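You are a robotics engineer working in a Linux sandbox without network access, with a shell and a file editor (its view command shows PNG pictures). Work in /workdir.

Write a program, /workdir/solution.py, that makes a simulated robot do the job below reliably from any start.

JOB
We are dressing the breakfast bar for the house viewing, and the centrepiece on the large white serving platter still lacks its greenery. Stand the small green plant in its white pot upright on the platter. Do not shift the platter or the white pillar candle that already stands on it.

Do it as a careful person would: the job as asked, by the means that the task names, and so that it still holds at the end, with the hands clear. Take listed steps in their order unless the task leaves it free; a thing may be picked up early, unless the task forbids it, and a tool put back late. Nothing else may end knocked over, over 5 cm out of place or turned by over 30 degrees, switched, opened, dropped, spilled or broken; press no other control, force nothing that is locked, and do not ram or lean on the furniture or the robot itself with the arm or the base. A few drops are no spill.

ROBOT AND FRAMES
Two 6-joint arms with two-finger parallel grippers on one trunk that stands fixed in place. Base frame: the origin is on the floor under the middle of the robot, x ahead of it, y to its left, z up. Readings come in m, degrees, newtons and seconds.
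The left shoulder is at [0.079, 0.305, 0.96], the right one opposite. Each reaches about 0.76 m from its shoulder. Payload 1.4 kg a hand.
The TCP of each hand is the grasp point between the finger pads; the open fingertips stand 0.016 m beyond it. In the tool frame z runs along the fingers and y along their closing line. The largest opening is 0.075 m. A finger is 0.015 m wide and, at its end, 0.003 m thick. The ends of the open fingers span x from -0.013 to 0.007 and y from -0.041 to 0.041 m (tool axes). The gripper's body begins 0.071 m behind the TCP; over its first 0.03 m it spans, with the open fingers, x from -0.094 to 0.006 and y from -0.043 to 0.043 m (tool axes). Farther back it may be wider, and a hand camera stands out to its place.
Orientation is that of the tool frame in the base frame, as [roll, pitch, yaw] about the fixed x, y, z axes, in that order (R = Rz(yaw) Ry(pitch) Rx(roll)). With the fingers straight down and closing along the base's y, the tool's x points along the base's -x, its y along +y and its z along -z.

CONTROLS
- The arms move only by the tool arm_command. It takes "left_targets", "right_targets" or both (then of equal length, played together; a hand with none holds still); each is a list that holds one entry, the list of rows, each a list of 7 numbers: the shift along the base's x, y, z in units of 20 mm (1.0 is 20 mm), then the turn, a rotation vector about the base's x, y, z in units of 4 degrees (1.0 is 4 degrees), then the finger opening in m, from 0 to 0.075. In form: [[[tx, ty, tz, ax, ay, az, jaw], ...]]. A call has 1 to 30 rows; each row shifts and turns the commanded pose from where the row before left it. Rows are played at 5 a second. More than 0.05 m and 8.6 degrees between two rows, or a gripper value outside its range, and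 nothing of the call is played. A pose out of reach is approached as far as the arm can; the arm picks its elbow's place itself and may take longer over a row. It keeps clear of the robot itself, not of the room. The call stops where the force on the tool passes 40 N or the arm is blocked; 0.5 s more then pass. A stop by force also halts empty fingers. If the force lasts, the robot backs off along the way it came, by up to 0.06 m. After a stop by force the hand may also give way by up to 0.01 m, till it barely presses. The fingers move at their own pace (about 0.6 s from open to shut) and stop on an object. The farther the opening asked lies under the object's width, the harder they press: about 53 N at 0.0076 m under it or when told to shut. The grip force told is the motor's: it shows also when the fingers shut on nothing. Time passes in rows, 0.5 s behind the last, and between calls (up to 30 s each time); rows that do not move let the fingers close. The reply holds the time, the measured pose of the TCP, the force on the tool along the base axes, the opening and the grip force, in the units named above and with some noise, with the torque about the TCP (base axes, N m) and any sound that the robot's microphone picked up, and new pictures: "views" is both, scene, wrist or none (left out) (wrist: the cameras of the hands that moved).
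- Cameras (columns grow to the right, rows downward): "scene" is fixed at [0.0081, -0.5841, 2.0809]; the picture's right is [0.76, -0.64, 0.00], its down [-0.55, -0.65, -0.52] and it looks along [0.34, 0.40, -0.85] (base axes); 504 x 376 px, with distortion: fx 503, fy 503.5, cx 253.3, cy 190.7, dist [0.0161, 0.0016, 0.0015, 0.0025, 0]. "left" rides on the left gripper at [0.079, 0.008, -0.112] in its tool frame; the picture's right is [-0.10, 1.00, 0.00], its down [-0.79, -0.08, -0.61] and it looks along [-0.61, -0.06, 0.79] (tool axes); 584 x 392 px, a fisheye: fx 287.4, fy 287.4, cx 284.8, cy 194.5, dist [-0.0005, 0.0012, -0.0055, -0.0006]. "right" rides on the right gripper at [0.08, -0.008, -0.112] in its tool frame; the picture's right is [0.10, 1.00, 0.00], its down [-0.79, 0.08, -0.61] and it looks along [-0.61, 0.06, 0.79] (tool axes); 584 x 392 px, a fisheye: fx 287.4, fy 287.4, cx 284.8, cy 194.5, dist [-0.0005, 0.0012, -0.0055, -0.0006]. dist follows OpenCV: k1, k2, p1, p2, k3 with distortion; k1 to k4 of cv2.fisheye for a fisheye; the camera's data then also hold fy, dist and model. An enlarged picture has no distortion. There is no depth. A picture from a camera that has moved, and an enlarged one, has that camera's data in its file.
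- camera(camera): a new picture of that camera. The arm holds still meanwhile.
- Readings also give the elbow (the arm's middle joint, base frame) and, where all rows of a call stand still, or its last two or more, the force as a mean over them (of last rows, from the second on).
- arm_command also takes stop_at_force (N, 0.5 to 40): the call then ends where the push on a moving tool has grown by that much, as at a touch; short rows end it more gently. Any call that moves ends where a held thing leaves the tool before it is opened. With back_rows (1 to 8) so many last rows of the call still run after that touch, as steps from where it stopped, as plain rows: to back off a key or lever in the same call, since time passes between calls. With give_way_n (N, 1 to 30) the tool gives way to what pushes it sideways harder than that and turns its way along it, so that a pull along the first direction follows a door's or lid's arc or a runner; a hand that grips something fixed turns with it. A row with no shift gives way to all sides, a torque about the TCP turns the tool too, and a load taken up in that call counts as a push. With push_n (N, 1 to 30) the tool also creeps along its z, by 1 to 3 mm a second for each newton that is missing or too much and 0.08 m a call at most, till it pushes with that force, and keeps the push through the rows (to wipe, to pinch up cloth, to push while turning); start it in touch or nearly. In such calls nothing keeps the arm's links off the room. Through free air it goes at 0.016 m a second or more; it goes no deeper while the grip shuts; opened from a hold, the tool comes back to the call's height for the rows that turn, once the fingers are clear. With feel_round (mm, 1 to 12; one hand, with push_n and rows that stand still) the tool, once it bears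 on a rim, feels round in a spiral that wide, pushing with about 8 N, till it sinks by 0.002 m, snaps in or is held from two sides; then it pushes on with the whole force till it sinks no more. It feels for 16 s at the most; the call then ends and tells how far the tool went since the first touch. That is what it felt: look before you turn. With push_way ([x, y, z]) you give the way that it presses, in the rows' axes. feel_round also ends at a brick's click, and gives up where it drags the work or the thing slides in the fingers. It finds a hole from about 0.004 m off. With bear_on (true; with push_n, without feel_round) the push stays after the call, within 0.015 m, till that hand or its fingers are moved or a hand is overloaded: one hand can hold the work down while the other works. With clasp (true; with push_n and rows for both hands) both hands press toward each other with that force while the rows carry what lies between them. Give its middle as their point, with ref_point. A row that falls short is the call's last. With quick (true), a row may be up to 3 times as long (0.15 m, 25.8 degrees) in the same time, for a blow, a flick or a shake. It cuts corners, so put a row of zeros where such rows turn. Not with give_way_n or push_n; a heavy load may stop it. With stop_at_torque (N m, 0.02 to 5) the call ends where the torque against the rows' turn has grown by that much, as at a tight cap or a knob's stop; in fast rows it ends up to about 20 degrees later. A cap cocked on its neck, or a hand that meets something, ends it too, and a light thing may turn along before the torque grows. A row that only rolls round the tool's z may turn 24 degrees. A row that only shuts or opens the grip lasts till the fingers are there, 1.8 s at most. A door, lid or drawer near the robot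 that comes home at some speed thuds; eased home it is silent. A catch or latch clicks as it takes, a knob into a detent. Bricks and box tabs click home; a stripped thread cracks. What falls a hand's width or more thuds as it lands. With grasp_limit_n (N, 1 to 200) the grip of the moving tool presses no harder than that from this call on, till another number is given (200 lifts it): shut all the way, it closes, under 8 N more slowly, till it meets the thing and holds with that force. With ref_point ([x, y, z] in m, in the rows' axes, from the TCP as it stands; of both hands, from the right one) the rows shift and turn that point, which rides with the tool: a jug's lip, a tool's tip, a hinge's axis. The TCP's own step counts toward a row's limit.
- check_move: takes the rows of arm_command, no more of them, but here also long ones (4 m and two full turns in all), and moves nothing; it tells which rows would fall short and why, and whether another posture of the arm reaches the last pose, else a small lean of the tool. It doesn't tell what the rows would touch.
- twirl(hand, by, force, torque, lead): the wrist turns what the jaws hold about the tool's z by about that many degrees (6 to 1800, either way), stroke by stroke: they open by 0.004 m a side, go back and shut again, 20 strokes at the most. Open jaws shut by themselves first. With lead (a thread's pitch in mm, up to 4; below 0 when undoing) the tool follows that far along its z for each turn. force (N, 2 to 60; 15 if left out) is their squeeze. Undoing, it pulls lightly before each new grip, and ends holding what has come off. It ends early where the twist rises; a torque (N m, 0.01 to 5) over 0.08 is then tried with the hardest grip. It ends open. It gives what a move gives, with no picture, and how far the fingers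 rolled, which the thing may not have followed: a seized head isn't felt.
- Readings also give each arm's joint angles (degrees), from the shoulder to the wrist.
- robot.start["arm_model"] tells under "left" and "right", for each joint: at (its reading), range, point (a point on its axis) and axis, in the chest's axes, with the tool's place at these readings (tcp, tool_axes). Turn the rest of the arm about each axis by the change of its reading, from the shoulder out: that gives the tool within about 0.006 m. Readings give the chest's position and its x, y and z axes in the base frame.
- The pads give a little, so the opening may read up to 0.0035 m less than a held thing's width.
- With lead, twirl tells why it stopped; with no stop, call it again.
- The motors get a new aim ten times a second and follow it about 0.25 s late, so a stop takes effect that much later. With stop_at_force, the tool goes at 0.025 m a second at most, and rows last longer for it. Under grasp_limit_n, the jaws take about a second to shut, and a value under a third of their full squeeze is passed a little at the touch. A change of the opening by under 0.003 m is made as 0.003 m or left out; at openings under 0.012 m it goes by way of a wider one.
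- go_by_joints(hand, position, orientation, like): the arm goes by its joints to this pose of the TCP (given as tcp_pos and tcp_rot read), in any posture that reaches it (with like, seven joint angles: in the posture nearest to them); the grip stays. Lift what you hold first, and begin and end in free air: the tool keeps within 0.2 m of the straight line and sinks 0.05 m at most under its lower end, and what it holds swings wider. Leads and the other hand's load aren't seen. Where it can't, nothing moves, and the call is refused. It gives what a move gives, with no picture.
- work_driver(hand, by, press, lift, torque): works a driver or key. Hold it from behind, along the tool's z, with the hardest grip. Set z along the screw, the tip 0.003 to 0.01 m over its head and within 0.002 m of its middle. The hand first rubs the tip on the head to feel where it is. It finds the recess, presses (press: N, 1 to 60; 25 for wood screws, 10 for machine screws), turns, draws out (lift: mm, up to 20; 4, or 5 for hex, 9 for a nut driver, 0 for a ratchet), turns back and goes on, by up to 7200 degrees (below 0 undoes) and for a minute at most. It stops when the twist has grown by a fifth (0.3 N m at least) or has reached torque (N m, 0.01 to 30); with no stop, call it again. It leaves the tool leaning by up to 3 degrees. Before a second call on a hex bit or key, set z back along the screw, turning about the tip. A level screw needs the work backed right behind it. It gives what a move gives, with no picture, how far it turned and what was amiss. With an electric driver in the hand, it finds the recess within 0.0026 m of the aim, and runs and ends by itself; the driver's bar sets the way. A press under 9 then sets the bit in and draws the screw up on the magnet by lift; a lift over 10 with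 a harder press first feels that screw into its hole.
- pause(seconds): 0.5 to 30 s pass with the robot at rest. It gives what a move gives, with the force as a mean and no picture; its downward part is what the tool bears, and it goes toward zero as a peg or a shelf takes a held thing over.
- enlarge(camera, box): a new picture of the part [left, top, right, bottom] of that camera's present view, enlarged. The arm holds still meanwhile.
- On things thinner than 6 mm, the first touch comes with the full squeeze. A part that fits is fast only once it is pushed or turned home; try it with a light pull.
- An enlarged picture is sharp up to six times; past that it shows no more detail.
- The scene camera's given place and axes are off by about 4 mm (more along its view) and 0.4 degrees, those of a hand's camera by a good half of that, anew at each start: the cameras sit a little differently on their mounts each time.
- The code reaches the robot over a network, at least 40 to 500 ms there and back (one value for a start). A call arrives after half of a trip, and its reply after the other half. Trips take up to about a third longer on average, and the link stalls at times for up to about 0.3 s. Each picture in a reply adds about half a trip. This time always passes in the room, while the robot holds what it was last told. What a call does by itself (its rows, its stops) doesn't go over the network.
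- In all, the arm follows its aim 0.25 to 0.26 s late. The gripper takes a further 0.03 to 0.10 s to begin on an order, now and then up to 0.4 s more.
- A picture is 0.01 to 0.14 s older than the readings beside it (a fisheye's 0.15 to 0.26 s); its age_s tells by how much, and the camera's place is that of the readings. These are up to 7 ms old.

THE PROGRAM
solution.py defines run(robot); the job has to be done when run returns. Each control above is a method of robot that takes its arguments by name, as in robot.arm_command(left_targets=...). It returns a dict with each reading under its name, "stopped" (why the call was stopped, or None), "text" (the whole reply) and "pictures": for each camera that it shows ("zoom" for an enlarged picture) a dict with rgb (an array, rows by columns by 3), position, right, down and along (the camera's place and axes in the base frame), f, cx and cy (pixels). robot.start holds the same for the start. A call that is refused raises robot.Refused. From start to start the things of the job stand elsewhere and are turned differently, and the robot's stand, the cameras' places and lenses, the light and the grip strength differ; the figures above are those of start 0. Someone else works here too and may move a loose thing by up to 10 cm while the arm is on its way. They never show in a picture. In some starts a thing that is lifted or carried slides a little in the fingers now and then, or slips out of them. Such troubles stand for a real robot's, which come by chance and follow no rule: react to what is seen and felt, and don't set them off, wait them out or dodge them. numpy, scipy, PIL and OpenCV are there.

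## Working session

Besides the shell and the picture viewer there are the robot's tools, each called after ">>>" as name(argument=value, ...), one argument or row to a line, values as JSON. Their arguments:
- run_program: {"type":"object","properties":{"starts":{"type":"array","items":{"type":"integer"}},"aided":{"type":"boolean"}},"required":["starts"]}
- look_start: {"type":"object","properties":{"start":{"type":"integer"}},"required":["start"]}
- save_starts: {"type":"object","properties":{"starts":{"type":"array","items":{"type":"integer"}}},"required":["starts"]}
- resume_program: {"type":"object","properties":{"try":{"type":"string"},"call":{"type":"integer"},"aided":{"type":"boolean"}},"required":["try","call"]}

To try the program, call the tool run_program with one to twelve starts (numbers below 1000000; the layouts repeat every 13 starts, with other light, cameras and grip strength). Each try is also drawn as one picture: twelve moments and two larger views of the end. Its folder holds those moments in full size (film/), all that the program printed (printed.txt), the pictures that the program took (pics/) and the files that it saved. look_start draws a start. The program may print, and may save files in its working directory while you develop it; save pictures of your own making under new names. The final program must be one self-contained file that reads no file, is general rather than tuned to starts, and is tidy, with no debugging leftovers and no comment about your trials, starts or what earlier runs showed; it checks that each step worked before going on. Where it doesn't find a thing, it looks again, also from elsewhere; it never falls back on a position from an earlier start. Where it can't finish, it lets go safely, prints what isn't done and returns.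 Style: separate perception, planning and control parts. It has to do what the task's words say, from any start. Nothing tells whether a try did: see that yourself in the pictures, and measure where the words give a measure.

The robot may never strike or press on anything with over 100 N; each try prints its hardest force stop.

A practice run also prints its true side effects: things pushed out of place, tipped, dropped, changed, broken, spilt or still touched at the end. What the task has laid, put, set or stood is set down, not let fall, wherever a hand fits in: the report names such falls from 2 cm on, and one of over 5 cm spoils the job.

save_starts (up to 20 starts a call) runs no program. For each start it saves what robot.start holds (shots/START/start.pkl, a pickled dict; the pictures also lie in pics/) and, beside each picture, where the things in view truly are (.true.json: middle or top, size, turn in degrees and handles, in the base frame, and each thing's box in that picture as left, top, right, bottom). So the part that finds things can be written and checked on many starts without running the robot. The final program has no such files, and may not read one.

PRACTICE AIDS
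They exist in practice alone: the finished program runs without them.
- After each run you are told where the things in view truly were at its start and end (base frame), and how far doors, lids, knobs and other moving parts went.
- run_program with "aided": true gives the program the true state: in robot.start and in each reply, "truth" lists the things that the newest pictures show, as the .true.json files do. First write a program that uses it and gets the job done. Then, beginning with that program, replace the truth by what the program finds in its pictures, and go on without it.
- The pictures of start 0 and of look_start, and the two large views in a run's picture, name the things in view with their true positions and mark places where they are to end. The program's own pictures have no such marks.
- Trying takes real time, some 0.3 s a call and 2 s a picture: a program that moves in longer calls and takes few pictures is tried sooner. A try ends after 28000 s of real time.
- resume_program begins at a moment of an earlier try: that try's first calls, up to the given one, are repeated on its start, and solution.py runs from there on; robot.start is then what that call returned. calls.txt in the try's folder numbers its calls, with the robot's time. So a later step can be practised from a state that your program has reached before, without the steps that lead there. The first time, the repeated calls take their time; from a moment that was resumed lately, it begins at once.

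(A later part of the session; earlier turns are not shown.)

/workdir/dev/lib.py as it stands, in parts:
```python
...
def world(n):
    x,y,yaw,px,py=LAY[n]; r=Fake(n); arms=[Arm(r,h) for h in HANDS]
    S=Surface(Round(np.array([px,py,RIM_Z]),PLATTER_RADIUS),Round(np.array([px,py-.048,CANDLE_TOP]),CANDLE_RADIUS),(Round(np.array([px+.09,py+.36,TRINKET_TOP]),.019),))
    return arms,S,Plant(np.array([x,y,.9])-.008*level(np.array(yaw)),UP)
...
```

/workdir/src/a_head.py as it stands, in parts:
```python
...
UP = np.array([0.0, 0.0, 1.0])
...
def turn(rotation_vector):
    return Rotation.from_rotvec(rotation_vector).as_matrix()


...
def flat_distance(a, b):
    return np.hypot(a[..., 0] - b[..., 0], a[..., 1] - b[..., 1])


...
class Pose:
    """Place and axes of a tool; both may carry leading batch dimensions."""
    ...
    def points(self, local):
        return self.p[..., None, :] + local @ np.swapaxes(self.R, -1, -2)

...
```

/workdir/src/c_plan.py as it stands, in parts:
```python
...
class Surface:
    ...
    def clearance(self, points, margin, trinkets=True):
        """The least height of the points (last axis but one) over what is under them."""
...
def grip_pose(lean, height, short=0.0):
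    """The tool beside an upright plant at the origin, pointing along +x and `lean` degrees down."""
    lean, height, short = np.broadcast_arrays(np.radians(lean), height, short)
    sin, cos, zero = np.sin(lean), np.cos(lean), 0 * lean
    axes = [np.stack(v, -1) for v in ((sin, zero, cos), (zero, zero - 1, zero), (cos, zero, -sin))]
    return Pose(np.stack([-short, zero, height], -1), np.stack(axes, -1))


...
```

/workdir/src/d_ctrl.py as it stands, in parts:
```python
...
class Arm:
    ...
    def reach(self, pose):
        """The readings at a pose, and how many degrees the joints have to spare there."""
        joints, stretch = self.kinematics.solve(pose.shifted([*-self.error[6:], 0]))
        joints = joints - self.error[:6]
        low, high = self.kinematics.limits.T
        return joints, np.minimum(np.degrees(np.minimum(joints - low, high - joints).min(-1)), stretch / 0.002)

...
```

```bash
cd /workdir && cat src/c_plan.py src/d_ctrl.py
```

```text
# ================================================================= planning

def finger_profile():
    """A finger's outline in the tool's x and z, with its thickness, from the straight edge round to the heel."""
    corners = np.array([(0.008, -0.055, 0.020), (0.005, 0.016, 0.004), (-0.008, 0.016, 0.004), (-0.017, 0.0, 0.006),
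                        (-0.034, -0.016, 0.010), (-0.054, -0.033, 0.015), (-0.074, -0.042, 0.020),
                        (-0.090, -0.046, 0.022)])
    pieces = [np.linspace(a, b, count, endpoint=False)
              for a, b, count in zip(corners, corners[1:], (9, 1, 1, 2, 4, 3, 2))]
    return np.vstack([*pieces, corners[-1:]])


def hand_points():
    """Points on the fingers (from shut on the pot to wide open), the body, the camera and the wrist."""
    points = [(x, side * y, z) for x, z, thickness in finger_profile()[8:] for side in (-1, 1)
              for y in (WALL_RADIUS, JAW_OPEN / 2 + thickness)]
    for x, half, z in ((0.008, 0.057, -0.055), (-0.094, 0.045, -0.07), (-0.094, 0.045, -0.1), (0.1, 0.02, -0.112),
                       (0.105, 0.02, -0.135), (-0.08, 0.04, -0.2), (0.0, 0.04, -0.2)):
        points += [(x, -half, z), (x, half, z)]
    return np.array(points)


def plant_points():
    """Points on the plant's outside, about its own upright axis."""
    return np.vstack([radius * level(np.arange(0, 360, 30)) + height * UP for radius, height in
                      ((0.02, 0.0), (LIP_RADIUS, LIP_TOP), (0.055, 0.076), (0.05, 0.1), (0.03, PLANT_HEIGHT))])


HAND_POINTS, PLANT_POINTS = hand_points(), plant_points()


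@dataclass
class Surface:
    """The counter with what stands on it."""
    platter: Round
    candle: Round
    trinkets: tuple = ()

    def floor(self, points, margin=0.0):
        """Height of the counter or the platter; each place counts as lying `margin` nearer to the rim."""
        out = flat_distance(points, self.platter.top)
        dish = np.interp(out + margin, (WELL_RADIUS, WELL_RADIUS + 0.014, PLATTER_RADIUS),
                         (WELL_Z, WELL_Z + 0.01, RIM_Z))
        return np.where(out < PLATTER_RADIUS + margin, dish, COUNTER_Z)

    def clearance(self, points, margin, trinkets=True):
        """The least height of the points (last axis but one) over what is under them."""
        z = self.floor(points, margin)
        for thing in (self.candle, *(self.trinkets if trinkets else ())):
            under = flat_distance(points, thing.top) < thing.radius + margin + 0.004
            z = np.where(under, np.maximum(z, thing.top[2]), z)
        return (points[..., 2] - z).min(-1)


def grip_pose(lean, height, short=0.0):
    """The tool beside an upright plant at the origin, pointing along +x and `lean` degrees down."""
    lean, height, short = np.broadcast_arrays(np.radians(lean), height, short)
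    sin, cos, zero = np.sin(lean), np.cos(lean), 0 * lean
    axes = [np.stack(v, -1) for v in ((sin, zero, cos), (zero, zero - 1, zero), (cos, zero, -sin))]
    return Pose(np.stack([-short, zero, height], -1), np.stack(axes, -1))


def grip_on(plant, tool):
    """The grip that results when the jaws shut and draw the plant into their middle plane."""
    closing = tool.R[:, 1]
    axis = unit(plant.axis - (plant.axis @ closing) * closing)
    forward = np.cross(axis, closing)
    foot = plant.at(0.035) - 0.035 * axis
    lean = np.degrees(np.arctan2(-tool.R[:, 2] @ axis, tool.R[:, 2] @ forward))
    return grip_pose(lean, (tool.p - foot) @ axis, (foot - tool.p) @ forward)


def held_plant(tool, grip):
    frame = tool @ grip.inverse()
    return Plant(frame.p, frame.R[:, 2])


def usable_grips():
    """Grips on the pot that keep the fingers fairly clear of the leaves, and their costs."""
    standing = [(lean, height) for lean in range(34, 55, 4) for height in np.arange(0.028, 0.05, 0.003)]
    others = [(lean, height) for lean in range(-250, 30, 10) for height in (0.03, 0.04)]
    lean, height = np.array(standing + others).T
    grips = grip_pose(lean, height, 0.002)
    x, z, _ = finger_profile().T
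    outline = grips.points(np.stack([x, 0 * x, z], -1))
    outline = np.concatenate([outline[:, :-1] + share * np.diff(outline, axis=1) for share in (0, 0.33, 0.67)], 1)
    into_leaves = np.where(np.abs(outline[..., 0]) < 0.039, outline[..., 2], 0).max(1) - 0.076
    costs = np.maximum(into_leaves, 0) / 0.008 + np.abs(height - 0.042) / 0.03
    return grips[into_leaves < 0.016], costs[into_leaves < 0.016]


def way_out(hold, axis):
    """The direction in which a hand backs off a plant: along the fingers, but staying under the leaves."""
    back = -hold.R[..., 2]
    rise = dot(back, axis)[..., None]
    outward = back - rise * axis
    return unit(outward + np.minimum(rise, 0.27 * np.linalg.norm(outward, axis=-1, keepdims=True)) * axis)


def holds_on(plants, grips, skews=(0.0,)):
    """Tool poses [plant, grip, way] for every way round each plant, and turned about the fingers by each skew."""
    feet, axes = np.array([p.foot for p in plants]), np.array([p.axis for p in plants])
    sideways = np.cross(UP, axes)
    sideways = np.where(np.linalg.norm(sideways, axis=1, keepdims=True) < 0.05, np.cross(axes, [1.0, 0, 0]), sideways)
    frames = np.stack([np.cross(unit(sideways), axes), unit(sideways), axes], -1)
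    around = turn(np.radians(np.arange(0, 360, 5.0))[:, None] * UP)
    holds = Pose(feet[:, None, None], frames[:, None, None] @ around) @ grips[:, None]
    turned = [holds.R @ turn(np.radians(skew) * UP) for skew in skews]
    return Pose(np.concatenate([holds.p] * len(skews), 2), np.concatenate(turned, 2))


@dataclass
class Move:
    """One arm's hold on the plant, either to take it up or to put it down."""
    arm: object
    hold: Pose
    plant: Plant
    cost: float

    def backed(self, distance, rise=0.0):
        return self.hold.shifted(distance * way_out(self.hold, self.plant.axis) + rise * UP)


class Planner:
    """Chooses holds and stopovers so that the plant ends upright on the platter in few, safe carries."""

    CARRY_COST = 4.0
    SIDES = (-1, 1)     # the hand keeps rolled to one side during a carry, so that the plant never turns over

    def __init__(self, arms, surface):
        self.arms, self.surface = arms, surface
        self.grips, self.grip_costs = usable_grips()
        goals, goal_costs = self._platter_places()
        self.places = goals + self._counter_places()
        self.goal_count = len(goals)
        tables = np.array([self._hold_table(arm) for arm in arms]) + self.grip_costs / 2   # arm, side, place, grip
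        self.to_go = np.concatenate([goal_costs, np.full(len(self.places) - len(goals), np.inf)])
        for _ in range(4):
            self.once_held = (tables + self.to_go[:, None]).min(2) + self.CARRY_COST
            self.to_go[len(goals):] = (tables + self.once_held[:, :, None]).min((0, 1, 3))[len(goals):]

    def _platter_places(self):
        """Places on the platter's flat well, the cheaper the farther from the candle."""
        spots = at_height(self.surface.platter.top, WELL_Z) + (WELL_RADIUS - 0.025) * level(np.arange(0, 360, 7.5))
        room = flat_distance(spots, self.surface.candle.top) - CANDLE_RADIUS - CROWN_RADIUS
        return [Plant(spot, UP) for spot in spots[room > 0.004]], np.maximum(0.022 - room[room > 0.004], 0) / 0.005

    def _counter_places(self):
        """Stopovers between the arms, no nearer to the counter's edge than the platter reaches."""
        platter, places = self.surface.platter.top, []
        side = 1 if platter[1] < 0.1 else -1
        for x in (-0.11, -0.07, -0.03):
            for y in (0.22, 0.27, 0.32, 0.37):
                middle = platter + [x, side * y, 0]
                if all(flat_distance(middle, t.top) > t.radius + 0.085 for t in self.surface.trinkets):
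                    places.append(Plant(at_height(middle, COUNTER_Z), UP))
                    places += [Plant.resting(middle - 0.05 * level(heading), tilted(LYING_TILT - 4, heading), COUNTER_Z)
                               for heading in range(0, 360, 30)]
        return places

    def _hold_table(self, arm):
        rows = []
        for plant in self.places:
            costs, joints = self._hold_costs(arm, holds_on([plant], self.grips)[0], plant)
            rows.append([np.where(self._on_side(joints, side), costs, np.inf).min(1) for side in self.SIDES])
        return np.swapaxes(rows, 0, 1)

    @staticmethod
    def _on_side(joints, side):
        return side * joints[..., 5] > -np.radians(40)

    def _hold_costs(self, arm, holds, plant):
        """Cost of each hold, from its reach and its clearance and those of the way to it; also its joints."""
        costs, joints = np.full(holds.p.shape[:-1], np.inf), np.zeros((*holds.p.shape[:-1], 6))
        usable = holds.R[..., 2, 2] < -0.3
        joints[usable], slack = arm.reach(holds[usable])
        usable[usable], slack = slack > 1.5, slack[slack > 1.5]
        holds = holds[usable]
        back = way_out(holds, plant.axis)
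        points = holds.points(HAND_POINTS)
        gap = self.surface.clearance(points, 0.003, trinkets=False)
        cost = np.maximum(9 - slack, 0) / 4 + np.maximum(0.005 - gap, 0) / 0.002
        cost += np.where(gap < 0, np.inf, 0) + 3.0 * (self.surface.clearance(points, 0.003) < 0)
        for distance, rise in ((0.02, 0.008), (0.05, 0.02), (NEAR_LOOK, 0.02)):
            shift = distance * back + rise * UP
            cost += np.where(self.surface.clearance(points + shift[:, None], 0.003, trinkets=False) < 0.002, np.inf, 0)
        look = holds.shifted(NEAR_LOOK * back)
        cost += np.maximum(3 - arm.reach(look)[1], 0) / 2
        wrist = arm.kinematics.wrist(look)
        for other in self.arms:
            if other is not arm:
                cost += np.maximum(0.19 - flat_distance(wrist, other.home.p), 0) / 0.02
        costs[usable] = cost + np.maximum(0.13 - wrist[:, 0], 0) / 0.01
        return costs, joints

    @staticmethod
    def _travel_costs(arm, joints):
        return np.linalg.norm(joints - arm.joints, axis=-1) * 0.5

    def pick(self, plant, failed=()):
        """The best way to take the plant up, or None; holds like those that failed are avoided."""
        skews = np.array([0.0, -5, 5, -10, 10, -15, 15])
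        holds = holds_on([plant], self.grips, skews)[0]
        extra = np.repeat((skews / 8) ** 2, holds.p.shape[1] // len(skews)) + self.grip_costs[:, None] / 2
        for move in failed:
            if flat_distance(move.plant.foot, plant.foot) < 0.03:
                extra = extra + 2.0 * (dot(holds.R[..., 2], move.hold.R[:, 2]) > np.cos(np.radians(12)))
        moves = []
        for arm, once_held in zip(self.arms, self.once_held):
            costs, joints = self._hold_costs(arm, holds, plant)
            costs += np.min([np.where(self._on_side(joints, side), rest[:, None], np.inf)
                             for side, rest in zip(self.SIDES, once_held)], 0)
            costs += extra + self._travel_costs(arm, joints)
            best = np.unravel_index(costs.argmin(), costs.shape)
            moves.append(Move(arm, holds[best], plant, costs[best]))
        return cheapest(moves)

    def put(self, arm, grip, platter_allowed=True):
        """The best way to put down the plant that is held with this grip, or None."""
        variants = [(lean, drop) for lean in (0, -3, 3, -6, 6) for drop in (0.0, 0.003, 0.006, 0.009)]
        tipped = [grip.turned(np.radians([0, lean, 0]), np.zeros(3)).shifted(
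            (drop + FOOT_RADIUS * abs(np.radians(lean))) * UP) for lean, drop in variants]
        grips = Pose(np.array([g.p for g in tipped]), np.array([g.R for g in tipped]))
        extra = np.array([(lean / 3.5) ** 2 + drop / 0.003 for lean, drop in variants])[:, None]
        sides = [side for side in self.SIDES if self._on_side(arm.joints, side)]
        moves = []
        for index in range(0 if platter_allowed else self.goal_count, len(self.places)):
            plant = self.places[index]
            holds = holds_on([plant], grips)[0]
            costs, joints = self._hold_costs(arm, holds, plant)
            costs += np.where(np.any([self._on_side(joints, side) for side in sides], 0), 0, np.inf)
            costs += extra + self._travel_costs(arm, joints) + self.to_go[index]
            best = np.unravel_index(costs.argmin(), costs.shape)
            moves.append(Move(arm, holds[best], plant, costs[best]))
        return cheapest(moves)

    def way_in(self, move):
        """Poses from the near look to the hold, raised where the hand has to pass over something."""
        poses, rise = [move.hold], 0.0
        for distance in np.linspace(0, NEAR_LOOK, 16)[1:]:
            gap = self.surface.clearance(move.backed(distance).points(HAND_POINTS), 0.006)
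            rise = min(max(rise, 0.006 - gap), 0.5 * distance)
            poses.append(move.backed(distance, rise))
        return poses[::-1]

    def carry_route(self, arm, grip, goal):
        """Poses that take the held plant to a goal, low over the counter, so that it cannot fall far."""
        points = np.vstack([HAND_POINTS, grip.inverse().points(PLANT_POINTS)])
        return self._route(arm, goal, lambda pose: 0.014 - self.surface.clearance(pose.points(points), 0.015))

    def travel_route(self, arm, goal):
        """Poses that take the empty hand to a goal, above everything on the counter."""
        return self._route(arm, goal, lambda pose: max(TRAVEL_Z - pose.points(HAND_POINTS)[:, 2].min(), 0))

    @staticmethod
    def _route(arm, goal, rise_needed):
        """The straight way by the joints, with the shoulder turned to give each pose the height that it needs."""
        start, end = arm.joints, arm.reach(goal)[0]
        count = 2 + int(max(np.degrees(np.abs(end - start).max()) / 3, arm.pose.gap_to(goal)[0] / 0.012))
        joints = np.linspace(start, end, count)
        apart = np.abs(np.subtract.outer(range(count), range(count)))
        rises = np.zeros(count)
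        for _ in range(3):
            poses = [arm.pose_at(q, rise) for q, rise in zip(joints, rises)]
            rises = (rises + [rise_needed(pose) for pose in poses] - 0.006 * apart).max(1)
        return [arm.pose_at(q, rise) for q, rise in zip(joints, rises)]


def cheapest(moves):
    return min((move for move in moves if np.isfinite(move.cost)), key=lambda move: move.cost, default=None)


# ================================================================== control

class Interrupted(Exception):
    """A move did not go as told."""


class Arm:
    """One arm.  Its readings are a little off; poses going in and out here are corrected for that.

    The error is modelled as an offset for each joint and a level shift, and is learnt from the hand's camera.
    """

    ERROR_DOUBT = np.array([*np.radians([1.1, 0.8, 0.8, 2.5, 2.5, 2.5]), 0.008, 0.008])
    ERROR_DRIFT = np.array([*np.radians([0.2, 0.2, 0.2, 0.4, 0.4, 0.4]), 0.004, 0.004])
    FRICTION = np.radians([0.17, 0.68, 0.42, 0.26, 0.4, 0.28])    # how far each joint trails its command

    def __init__(self, robot, hand):
        self.robot, self.hand = robot, hand
        self.kinematics = Kinematics(robot.start, hand)
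        self.error = np.zeros(8)
        self.error_covariance = np.diag(self.ERROR_DOUBT ** 2)
        self.sag, self.direction = np.zeros(6), np.zeros(6)
        self.jaw = JAW_OPEN
        self._note(robot.start)
        self.aim = self.reading
        self.home = Pose(at_height(self.reading.p - [0.02, 0, 0], COUNTER_Z + 0.1), self.reading.R)

    def _note(self, reply):
        self.reading = Pose(np.array(reply[f"{self.hand}_tcp_pos"]),
                            Rotation.from_euler("xyz", reply[f"{self.hand}_tcp_rot"], degrees=True).as_matrix())
        self.joints = self.kinematics.solve(self.reading)[0]
        self.gap = reply[f"{self.hand}_finger_gap"]

    def _pose_with(self, joints, error):
        return self.kinematics.pose(joints + error[:6]).shifted([*error[6:], 0])

    @property
    def pose(self):
        return self._pose_with(self.joints, self.error)

    def pose_at(self, joints, rise):
        """The pose at these readings, with the shoulder turned further so that the hand rises."""
        radius = flat_distance(self._pose_with(joints, self.error).p, self.kinematics.root)
        return self._pose_with(joints - np.eye(6)[1] * rise / radius, self.error)

    def reach(self, pose):
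        """The readings at a pose, and how many degrees the joints have to spare there."""
        joints, stretch = self.kinematics.solve(pose.shifted([*-self.error[6:], 0]))
        joints = joints - self.error[:6]
        low, high = self.kinematics.limits.T
        return joints, np.minimum(np.degrees(np.minimum(joints - low, high - joints).min(-1)), stretch / 0.002)

    # ---- the hand's camera

    def view(self, picture):
        """A picture of this hand's camera, placed where the hand actually is."""
        pose = self.pose
        correction = pose @ self.reading.inverse()
        moved = dict(picture, position=correction.p + correction.R @ np.array(picture["position"]))
        for axis in ("right", "down", "along"):
            moved[axis] = correction.R @ np.array(picture[axis])
        twists = []
        for nudge in self._error_spread().T:
            change = self._pose_with(self.joints, self.error + 0.01 * nudge) @ pose.inverse()
            twists.append(100 * np.concatenate([change.p, Rotation.from_matrix(change.R).as_rotvec()]))
        return View(moved, np.array(twists).T)

    def _error_spread(self):
        return np.linalg.cholesky(self.error_covariance + np.diag(self.ERROR_DRIFT ** 2))

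    def learn(self, sighting):
        """Improve the error model from a sighting made with this hand's camera."""
        spread = self._error_spread()
        self.error = self.error + spread @ sighting.camera_draw
        self.error_covariance = spread @ sighting.camera_covariance @ spread.T

    # ---- moving

    def _play(self, aims, **options):
        """Send the aims, which are poses as the joints read them, as rows."""
        rows = []
        for aim in aims:
            spin = np.degrees(turn_between(self.aim.R, aim.R))
            rows.append([float(v) for v in (*((aim.p - self.aim.p) / 0.02), *(spin / 4), self.jaw)])
            self.aim = aim
        for first in range(0, len(rows), 30):
            try:
                reply = self.robot.arm_command(**{f"{self.hand}_targets": [rows[first:first + 30]]}, **options)
            except self.robot.Refused as refusal:
                self.aim = self.reading
                raise Interrupted(f"a move was refused: {refusal}") from refusal
            self._note(reply)
            if reply["stopped"]:
                self.aim = self.reading
                raise Interrupted(reply["stopped"])
        distance, angle = self.reading.gap_to(self.aim)
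        if distance > 0.03 or angle > 7:
            self.aim = self.reading
            raise Interrupted(f"the {self.hand} hand did not get where it was sent")

    def follow(self, poses, step=0.025, spin=5.0):
        """Pass through the poses in straight lines, leading each joint by its friction."""
        low, high = self.kinematics.limits.T + np.radians([[0.3], [-0.3]])
        aims, last, joints, before = [], self.pose, self.joints, self.joints
        for pose in poses:
            distance, angle = last.gap_to(pose)
            count = int(max(1, np.ceil(distance / step - 0.2), np.ceil(angle / spin - 0.2)))
            for i in range(count):
                previous, joints = joints, self.reach(last.towards(pose, (i + 1) / count))[0]
                moving = np.abs(joints - previous) > np.radians(0.02)
                self.direction = np.where(moving, np.sign(joints - previous), self.direction)
                command = np.clip(joints + self.direction * self.FRICTION - self.sag, low, high)
                aims += self._split(aims[-1] if aims else self.aim, self.kinematics.pose(command))
            last = pose
        self._play(aims + aims[-1:])
        surprise = np.clip(self.joints - command + self.direction * self.FRICTION - self.sag, -0.01, 0.01)
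        moved = np.abs(self.joints - before) > np.radians(0.15)
        self.sag = np.clip(self.sag + np.where(moved, 0.6, 0.3) * surprise, -0.025, 0.025)

    @staticmethod
    def _split(start, end):
        """The end pose, with as many poses before it as keep each row within its limits."""
        distance, angle = start.gap_to(end)
        count = 1 + int(max(distance / 0.045, angle / 8))
        return [start.towards(end, (i + 1) / count) for i in range(count)]

    def settle(self, pose, tolerance=0.002):
        """Make up for what the last move fell short of a pose."""
        for _ in range(2):
            if self.pose.gap_to(pose)[0] > tolerance:
                self.follow([pose], step=0.004)

    def set_jaw(self, opening, **options):
        self.jaw = min(opening, JAW_OPEN)
        self._play([self.aim] * 4, **options)

    @property
    def holds_pot(self):
        return self.jaw == 0 and 2 * FOOT_RADIUS < self.gap < 2 * LIP_RADIUS + 0.004
```

```bash
cd /workdir && cat dev/lib.py dev/t11.py && cat dev/exp9.py dev/xbase.py
```

```text
import json,pickle,glob,sys,time,os
_src=''.join(open(f).read() for f in sorted(glob.glob('/workdir/src/*.py')))
exec(compile(_src,'src','exec'))
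np.set_printoptions(precision=3,suppress=True,linewidth=170)
def loadp(f):
    p=json.load(open(f.replace('.png','.json'))); p['rgb']=cv2.imread(f)[:,:,::-1].copy(); return p
def loadv(f): return View(loadp(f))
def startof(n): return pickle.load(open(f'/workdir/shots/{n}/start.pkl','rb'))
def crop(view,c,half,pts=(),size=300,label=''):
    u=view.pixel(c); k=size/2/(half*view.scale(c)); M=np.array([[k,0,size/2-k*u[0]],[0,k,size/2-k*u[1]]])
    im=cv2.warpAffine(np.ascontiguousarray(view.rgb[:,:,::-1]),M,(size,size),flags=cv2.INTER_CUBIC)
    for P,col in zip(pts,((0,0,255),(255,255,0),(0,255,255))):
        for a in view.pixel(P)@M[:,:2].T+M[:,2]: cv2.circle(im,(int(round(a[0])),int(round(a[1]))),1,col,-1)
    cv2.putText(im,label,(3,12),0,.4,(0,255,255),1)
    return im
def sheet(ims,n,f='/workdir/dev/t.png'):
    ims=list(ims)
    while len(ims)%n: ims.append(ims[0]*0)
    cv2.imwrite(f,np.vstack([np.hstack(ims[i:i+n]) for i in range(0,len(ims),n)]))
LAY={0:(.641,.074,164,.57,-.17),1:(.669,.183,-171,.57,-.07),2:(.42,.138,-64,.52,-.12),3:(.443,.053,-173,.57,-.22),4:(.488,.301,-138,.57,-.07),5:(.479,.115,0,.57,-.17),6:(.548,.048,170,.52,-.22),7:(.547,.161,84,.57,-.17),8:(.481,.025,-147,.57,-.22),9:(.472,.019,-92,.57,-.27),10:(.433,.135,95,.57,-.12),11:(.515,.202,-106,.57,-.17),12:(.542,.068,-18,.57,-.27)}
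class Fake:
    def __init__(s,n): s.start=startof(n)
def world(n):
    x,y,yaw,px,py=LAY[n]; r=Fake(n); arms=[Arm(r,h) for h in HANDS]
    S=Surface(Round(np.array([px,py,RIM_Z]),PLATTER_RADIUS),Round(np.array([px,py-.048,CANDLE_TOP]),CANDLE_RADIUS),(Round(np.array([px+.09,py+.36,TRINKET_TOP]),.019),))
    return arms,S,Plant(np.array([x,y,.9])-.008*level(np.array(yaw)),UP)
def gtxt(g): return 'lean %.0f h %.0f'%(np.degrees(np.arctan2(-g.R[2,2],g.R[0,2])),g.p[2]*1000)
def mtxt(m):
    q,sl=m.arm.reach(m.hold); z=m.hold.R[:,2]
    return '%s %s hd %.0f pitch %.0f roll %.0f j6 %.0f slack %.0f cost %.1f at (%.3f %.3f) tilt %.0f/%.0f'%(m.arm.hand[0],gtxt(grip_on(m.plant,m.hold)),heading_of(z),np.degrees(np.arcsin(-z[2])),np.degrees(np.arcsin(m.hold.R[2,1])),np.degrees(q[5]),sl,m.cost,*m.plant.foot[:2],m.plant.tilt,heading_of(m.plant.axis))
from lib import *
for n in range(13):
    arms,S,pl=world(n); t0=time.time(); P=Planner(arms,S); t1=time.time()
    print(n,'table %.1fs'%(t1-t0),len(P.places),len(P.grip_costs),'finite',np.isfinite(P.to_go).mean().round(2))
    for k in range(3):
        t0=time.time(); m=P.pick(pl)
        if not m: print('   none'); break
        t1=time.time(); m.arm.joints=m.arm.reach(m.hold)[0]; u=P.put(m.arm,grip_on(pl,m.hold))
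        print('   pick',mtxt(m),'%.1fs'%(t1-t0)); print('   put ',mtxt(u),'gap %.0f'%(1000*S.clearance(u.hold.points(HAND_POINTS),.003)),'cand %.0f'%(1000*flat_distance(u.plant.foot,S.candle.top)),'%.1fs'%(time.time()-t1))
        pl=u.plant
        if pl.foot[2]>.904 and pl.tilt<1: break
def run(robot):
    s=robot.start
    G=axis_of(thing(s,'small pot')); C=at_height(thing(s,'platter')['centre'],WELL_Z)
    a=Arm(robot,'right'); rad=heading_of(G-a.kinematics.root)
    h=rad-61; f=level(h); phi,H,short=46,.036,.003
    print('from',(h+180-thing(s,'small pot')['yaw']+180)%360-180)
    if a.pose.p[2]<1: a.follow([Pose(at_height(a.pose.p-[.02,0,0],1.0),a.pose.R)])
    over(a,Pose(G-.12*f+.10*UP,flipR(35,h)),rest=2,views='scene')
    if thing(a.reply,'small pot')['tilt']>10: print('TIPPED'); szoom(robot,np.array(thing(a.reply,'small pot')['centre'])); return
    G0=G=axis_of(thing(a.reply,'small pot'))
    pl=wlook(a,Plant(G,UP))
    a.follow([Pose(pl.foot-.09*f+.06*UP,flipR(44,h))],rest=2)
    pl=wlook(a,pl); G=pl.foot; R=flipR(phi,h); print('vision-truth',(G-G0)@f*1000,(G-G0)@np.cross(UP,f)*1000)
    a.follow([Pose(G-.06*f+(H+.002)*UP,R)],step=.01,views='wrist'); rel(a,'in60')
    for back in(.035,.018,short):
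        lead(a,Pose(G-back*f+H*UP,R),views='wrist'); rel(a,'in%d'%(back*1000))
    szoom(robot,G+.05*UP)
    a.jaw=0; a.play([],rest=5,grasp_limit_n=25,views='wrist'); rel(a,'shut')
    szoom(robot,G+.05*UP)
    a.follow([Pose(G-short*f+(H+.045)*UP,R)],step=.008,views='wrist'); rel(a,'lift')
    szoom(robot,G+.07*UP)
    if a.gap<.03: return
    h2=heading_of(C+[-.04,.04,0]-a.kinematics.root)-61; f2=level(h2); S=C-.056*f2; R2=flipR(phi,h2)
    a.follow([Pose(S-short*f2+(H+.04)*UP,R2)],step=.012,views='wrist'); rel(a,'over')
    for dz in(.015,.008,.002):
        lead(a,Pose(S-short*f2+(H+dz)*UP,R2),step=.004,gain=.7,views='wrist'); rel(a,'dn%d'%(dz*1000))
    szoom(robot,S+.04*UP)
    a.jaw=a.gap+.008; a.play([],rest=3,views='wrist'); rel(a,'loose')
    a.jaw=.075; a.play([],rest=3,views='wrist'); rel(a,'open')
    a.follow([Pose(S-.015*f2+(H+.012)*UP,R2),Pose(S-.07*f2+(H+.045)*UP,R2),Pose(S-.11*f2+(H+.07)*UP,R2)],step=.008,views='wrist'); rel(a,'back')
    szoom(robot,S+.04*UP); print('spot miss',(axis_of(thing(a.reply,'small pot'))-S)*1000)

import pickle
np.set_printoptions(precision=1,suppress=True,linewidth=170)
def toolR(pitch,head):
    p,h=np.broadcast_arrays(np.radians(pitch),np.radians(head))
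    z=np.stack([np.cos(p)*np.cos(h),np.cos(p)*np.sin(h),-np.sin(p)],-1); y=np.stack([-np.sin(h),np.cos(h),0*h],-1)
    return np.stack([np.cross(y,z),y,z],-1)
def flipR(phi,head): return toolR(180-np.asarray(phi),np.asarray(head)+180)
XH=np.array([[x,y,z] for x,z in((.005,.016),(-.01,.016),(-.092,-.046),(-.094,-.1),(.009,-.05)) for y in(-.043,.043)]+[[.092,y,z] for y in(-.02,.02) for z in(-.1,-.125)])
def over(a,goal,z=1.05,**kw):
    k=a.kinematics
    def lifted(q):
        q=q.copy()
        while k.pose(q).points(XH)[:,2].min()<z: q[1]-=np.radians(.5)
        return q
    A=k.joints(a.actual(a.aim)); B=k.joints(goal)
    return a.follow([k.pose(lifted(A+(B-A)*t)) for t in np.linspace(0,1,8)]+[goal],step=.03,spin=7,**kw)
def thing(r,name):
    for t in r.get('truth',[]):
        if name in t['name'] and 'goal' not in t['name']: return t
def axis_of(t): return np.array([*t['centre'][:2],.9])-.008*level(np.array(t['yaw']))
def wlook(a,plant,size=.06,reach=.022):
    v=a.view(a.robot.camera(camera=a.hand)['pictures'][a.hand]); c=plant.at(.03); u=v.pixel(c); h=size*v.scale(c)
    z=a.robot.enlarge(camera=a.hand,box=[int(max(0,u[0]-h)),int(max(0,u[1]-h)),int(min(584,u[0]+h)),int(min(392,u[1]+h))])
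    s=sight_plant(a.view(z['pictures']['zoom']),[plant],reach,depths=(-.012,0,.012)); a.learn(s)
    print('  look %.2f %.2f'%(s.score,s.matched),(s.thing.foot-plant.foot)*1000,'off',np.degrees(a.offsets),'sd',np.degrees(np.sqrt(np.diag(a.offset_covariance))))
    return s.thing
def szoom(robot,P,size=.11):
    v=View(robot.start['pictures']['scene']); u=v.pixel(P); h=size*v.scale(P)
    return robot.enlarge(camera='scene',box=[int(max(0,u[0]-h*1.34)),int(max(0,u[1]-h)),int(min(504,u[0]+h*1.34)),int(min(376,u[1]+h))])
def say(a,tag,G=None,f=None):
    P=a.pose; s='%-7s t%5.1f'%(tag,a.reply['clock'])+' err %s'%((a.reading.p-a.aim.p)*1000)+' h %.1f phi %.1f roll %.1f'%((P.p[2]-.9)*1000,np.degrees(np.arctan2(-P.R[2,2],P.R[2,0])),np.degrees(np.arcsin(P.R[2,1])))
    if G is not None: s+=' short %.1f lat %.1f'%((G-P.p)@f*1000,(G-P.p)@np.cross(UP,f)*1000)
    s+=' Fz %.0f gap %.1f/%.0f'%(a.reply[a.hand+'_force'][2],a.gap*1000,a.squeeze)
    t=thing(a.reply,'small pot')
    if t: s+=' | %s y%d t%d'%(t['centre'],t['yaw'],t['tilt'])
    print(s,(a.reply['stopped'] or '')[:60])
def lead(a,goal,step=.008,gain=1.,**kw):
    lag=a.aim.p-a.reading.p
    return a.follow([goal.shifted(gain*lag)],step=step,**kw)
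def rel(a,tag):
    t=thing(a.reply,'small pot'); P=a.pose; f=unit(np.cross(P.R[:,1],UP)); f=f*np.sign(f@P.R[:,2])
    s='%-6s'%tag+' h %.0f phi %.0f'%((P.p[2]-.9)*1000,np.degrees(np.arctan2(-P.R[2,2],P.R[2,0])))+' F %s gap %.1f/%.0f'%(np.round(a.reply[a.hand+'_force']).astype(int),a.gap*1000,a.squeeze)
    if t:
        c=np.array(t['centre'])-.008*level(np.array(t['yaw']))
        s+=' | mid fwd %.0f lat %.0f z %.0f yaw %d tilt %d'%((c-P.p)@f*1000,(c-P.p)@np.cross(UP,f)*1000,(c[2]-.955)*1000,t['yaw'],t['tilt'])
    print(s,(a.reply['stopped'] or '')[:60])
```

View /workdir/start0/pics/000_scene.png

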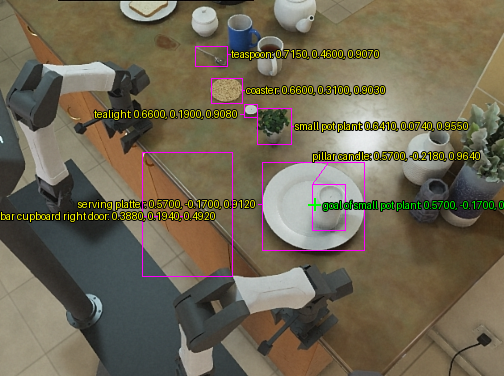

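```bash
cd /workdir && cat dev/exp12.py | head -60; tail -n 12 runs/016_start0/printed.txt; cat > dev/t12.py <<'E'
from lib import *
for n in (0,1):
    arms,S,pl=world(n); a=arms[0]
    print(n,'r',flat_distance(pl.foot,a.kinematics.root),a.kinematics.root,a.kinematics.links,a.kinematics.shoulder,a.kinematics.wrist_to_tool,np.degrees(a.kinematics.limits).T)
    for lean in (34,38,42,46,50):
        row=[]
        for skew in (0,5,10,15,20,25):
            best=(-99,0,0)
            for sg in (1,-1):
                hd=np.arange(-180,180,1.); g=grip_pose(lean,.04,.002)
                H=Pose(pl.foot,turn(np.radians(hd)[:,None]*UP))@g
                H=Pose(H.p,H.R@turn(np.radians(sg*skew)*UP))
                q,sl=a.reach(H); i=sl.argmax()
                if sl[i]>best[0]: best=(sl[i],hd[i],1000*S.clearance(H[i].points(HAND_POINTS),.003,False))
            row.append('%5.1f hd%4d gap%3d'%best)
        print(lean,' | '.join(row))
E
python3 dev/t12.py
```

```text
def run(robot):
    s=robot.start
    P=np.array(thing(s,'platter')['centre']); G=np.array(thing(s,'small pot')['centre'])
    z=[szoom(robot,P+.03*UP,.15)['pictures']['zoom'],szoom(robot,G,.11)['pictures']['zoom']]
    pickle.dump((s['pictures']['scene'],z,s['truth']),open('log.pkl','wb'))
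0 r 0.6312811302307106 [0.06  0.3   0.919] [0.264 0.252 0.074] (0.020014492234521272+0.9601j) [0.044 0.    0.166] [[-148.  -88.    2.  -88.    2. -118.]
 [ 173.  118.  175.   88.  178.  118.]]
34  -2.4 hd -79 gap -8 |  -0.1 hd -77 gap-12 |   2.1 hd -75 gap-16 |   4.2 hd -73 gap-19 |   6.2 hd -71 gap-21 |   8.3 hd  26 gap-22
38  -2.6 hd  35 gap -2 |  -0.5 hd  33 gap-11 |   1.5 hd  31 gap -9 |   3.8 hd -71 gap-12 |   5.7 hd -69 gap-14 |   8.0 hd  24 gap-15
42  -3.7 hd -76 gap  3 |  -1.6 hd  31 gap -3 |   0.9 hd  29 gap -2 |   2.9 hd -69 gap -5 |   4.7 hd  24 gap -7 |   7.1 hd  22 gap -8
46  -4.7 hd -74 gap 10 |  -2.6 hd -72 gap  7 |  -0.4 hd  27 gap  4 |   1.7 hd -67 gap  2 |   3.8 hd  22 gap  0 |   5.6 hd -62 gap -1
50  -5.9 hd  30 gap 17 |  -4.0 hd -70 gap 14 |  -1.8 hd  25 gap 11 |  -0.2 hd  22 gap  5 |   2.2 hd -62 gap  7 |   4.0 hd  17 gap  6
1 r 0.6276296124805553 [0.06  0.3   0.919] [0.264 0.252 0.074] (0.02001438466541074+0.9599j) [ 0.044 -0.     0.166] [[-148.  -88.    2.  -88.    2. -118.]
 [ 173.  118.  175.   88.  178.  118.]]
34  -1.9 hd -69 gap -8 |   0.4 hd -67 gap-12 |   2.7 hd -65 gap-16 |   4.8 hd -63 gap-19 |   6.9 hd -61 gap-21 |   8.9 hd  37 gap-22
38  -1.9 hd  46 gap -2 |   0.3 hd  44 gap -6 |   2.3 hd  42 gap -9 |   4.6 hd -61 gap-12 |   6.4 hd -59 gap-14 |   8.6 hd  35 gap-15
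42  -3.1 hd -66 gap  3 |  -0.9 hd  42 gap  0 |   1.5 hd  40 gap -2 |   3.7 hd -59 gap -5 |   5.4 hd -57 gap -7 |   8.0 hd  33 gap -8
46  -3.8 hd  43 gap 10 |  -1.9 hd -62 gap  7 |   0.3 hd  38 gap  4 |   2.6 hd -57 gap  2 |   4.4 hd  33 gap  0 |   6.5 hd -52 gap -1
50  -5.3 hd  41 gap 17 |  -3.1 hd -60 gap 14 |  -1.1 hd  36 gap 11 |   0.7 hd -55 gap  9 |   2.9 hd -52 gap  7 |   4.8 hd  28 gap  6
```

```bash
cd /workdir && for i in 1 2 3 4 5; do echo "=== exp$i"; cat dev/exp$i.py | cut -c1-170; done | head -150
```

```text
=== exp1
def run(robot):
    s=robot.start
    P=np.array(thing(s,'plant')['centre']); C=np.array(thing(s,'platter')['centre'])
    hand='left' if C[1]>-0.2 else 'right'
    a=Arm(robot,hand); B=np.array([0.06,0.3 if hand=='left' else -0.3])
    h=np.degrees(np.arctan2(P[1]-B[1],P[0]-B[0])); f=np.array([np.cos(np.radians(h)),np.sin(np.radians(h)),0])
    a.move([a.p[0],a.p[1],1.1],tag='up')
    G=np.array([P[0],P[1],0.94]); R=toolR(38,h)
    a.move(G-0.12*f+[0,0,0.16],R,views='both',tag='above')
    a.move(G-0.12*f+[0,0,0.05],R,views='both',tag='mid')
    r=a.move(G-0.10*f+[0,0,0.01],R,views='both',tag='pre'); print(thing(r,'plant')); print(r['text'])
    zoom(robot,G-0.08*f,65)
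    P=np.array(thing(r,'plant')['centre']);G=np.array([P[0],P[1],0.94])
    for d in(0.06,0.04,0.02,0.01,0.0):
        r=a.move(G-d*f-(a.p-a.cp)*[0,0,1],R,step=0.01,views='wrist',tag=f'in {d}'); print(thing(r,'plant'))
    zoom(robot,G-0.03*f,55)
    r=a.move(jaw=0.0,views='wrist',hold=4,tag='close',grasp_limit_n=20); print(thing(r,'plant'))
    zoom(robot,G-0.03*f,55)
    r=a.move(a.cp+[0,0,0.04],step=0.01,views='wrist',hold=3,tag='lift'); print(thing(r,'plant'))
    zoom(robot,G-0.03*f+[0,0,0.03],55)
    r=a.move(a.cp-[0,0,0.04],step=0.01,views='wrist',hold=3,tag='down'); print(thing(r,'plant'))
    r=a.move(jaw=0.075,views='wrist',hold=4,tag='open'); print(thing(r,'plant'))
    r=a.move(a.cp-0.1*f,step=0.01,views='wrist',tag='back'); print(thing(r,'plant'))
=== exp2
def run(robot):
    s=robot.start
    P=np.array(thing(s,'plant')['centre'])
    a=Arm(robot,'left')
    h=-15; f=np.array([np.cos(np.radians(h)),np.sin(np.radians(h)),0])
    a.move([a.p[0]-0.02,a.p[1],1.0],tag='up')
    G=np.array([P[0],P[1],0.925]); R=toolR(10,h)
    a.move(G-0.09*f+[0,0,0.1],toolR(25,h),tag='above')
    r=a.move(G-0.08*f+[0,0,0.01],R,views='wrist',tag='pre',stop_at_force=12); rel(a,r)
    P=np.array(thing(r,'plant')['centre']);G=np.array([P[0],P[1],0.925])
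    for d in(0.04,0.02,0.01,0.0):
        r=a.move(G-d*f,R,step=0.01,views='wrist',tag=f'in {d}',stop_at_force=12); rel(a,r)
    zoom(robot,G-0.03*f+[0,0,.03],55)
    for j in (0.065,0.058,0.052,0.046,0.03):
        r=a.move(jaw=j,views='wrist',hold=3,tag='close',grasp_limit_n=15); rel(a,r)
        if r['left_grasp_force']>8: break
    zoom(robot,G-0.03*f+[0,0,.03],55)
    r=robot.pause(seconds=1); print(r['text'])
    r=a.move(a.cp+[0,0,0.04],step=0.01,views='wrist',hold=3,tag='lift'); rel(a,r)
    r=robot.pause(seconds=1); print(r['text'])
    zoom(robot,G-0.03*f+[0,0,0.05],55)
    r=a.move(a.cp-[0,0,0.04],step=0.01,views='wrist',hold=3,tag='down'); rel(a,r)
    r=a.move(jaw=0.075,views='wrist',hold=4,tag='open'); rel(a,r)
    r=a.move(a.cp-0.07*f,step=0.01,views='wrist',tag='back'); rel(a,r)
=== exp3
def run(robot):
    s=robot.start
    P=np.array(thing(s,'plant')['centre']); C=np.array(thing(s,'platter')['centre'])
    hand='left' if C[1]>-0.2 else 'right'
    a=Arm(robot,hand); B=np.array([0.06,0.3 if hand=='left' else -0.3])
    h=np.degrees(np.arctan2(P[1]-B[1],P[0]-B[0])); f=np.array([np.cos(np.radians(h)),np.sin(np.radians(h)),0])
    zoom(robot,P,32)
    a.move([a.p[0]-0.02,a.p[1],1.0],tag='up')
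    G=np.array([P[0],P[1],0.9])
    r=a.move(G-0.10*f+[0,0,0.2],toolR(60,h),tag='above',views='wrist'); rel(a,r); wzoom(robot,hand,r,P)
    r=a.move(G-0.10*f+[0,0,0.12],toolR(38,h),tag='above',views='wrist'); rel(a,r)
    P=np.array(thing(r,'plant')['centre']);G=np.array([P[0],P[1],0.9]); wzoom(robot,hand,r,P)
    for th,z0 in((30,0.05),(20,0.075)):
        R=toolR(th,h)
        r=a.move(G-0.075*f+[0,0,z0+0.01],R,views='wrist',tag='pre'); rel(a,r)
        P=np.array(thing(r,'plant')['centre']);G=np.array([P[0],P[1],0.9])
        r=a.move(G-0.075*f+[0,0,z0],R,views='wrist',tag='pre'); rel(a,r); wzoom(robot,hand,r,P)
        r=a.move(G-0.075*f+[0,0,z0-0.05],R,step=0.003,views='wrist',tag='touch',stop_at_force=6); rel(a,r); wzoom(robot,hand,r,P)
        zoom(robot,G-0.12*f+[0,0,.03],55)
        r=a.move(a.p+[0,0,0.05],R,tag='up')
=== exp4
def run(robot):
    s=robot.start
    P=np.array(thing(s,'plant')['centre']); C=np.array(thing(s,'platter')['centre'])
    hand='left'
    a=Arm(robot,hand); B=np.array([0.06,0.3 if hand=='left' else -0.3])
    h0=np.degrees(np.arctan2(P[1]-B[1],P[0]-B[0]))
    a.move([a.p[0]-0.02,a.p[1],1.0],tag='up')
    first=True
    for dh in(0,15,30,45,30,0,-15,-30,-45):
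        h=h0+dh; f=np.array([np.cos(np.radians(h)),np.sin(np.radians(h)),0])
        G=np.array([P[0],P[1],0.9])
        if first: r=a.move(G-0.11*f+[0,0,0.14],toolR(38,h),tag='above'); first=False
        r=a.move(G-0.10*f+[0,0,0.085],toolR(38,h),tag='above',views='wrist',hold=2)
        P=np.array(thing(r,'plant')['centre']); wzoom(robot,hand,r,P,0.065); print('POSE',thing(r,'plant'))
=== exp5
def run(robot):
    s=robot.start
    a=Arm(robot,'left'); P=np.array([0.515,0.202,0.955]); B=np.array([0.06,0.3])
    h=np.degrees(np.arctan2(P[1]-B[1],P[0]-B[0])); f=np.array([np.cos(np.radians(h)),np.sin(np.radians(h)),0]); G=np.array([P[0],P[1],0.9])
    r=robot.camera(camera='scene'); print(a.p,thing(r,'plant'))
    for z in np.linspace(0.13,0.085,5):
        r=a.move(G-0.10*f+[0,0,z],toolR(38,h),tag='above',views='scene',hold=0); print(thing(r,'plant'))
```

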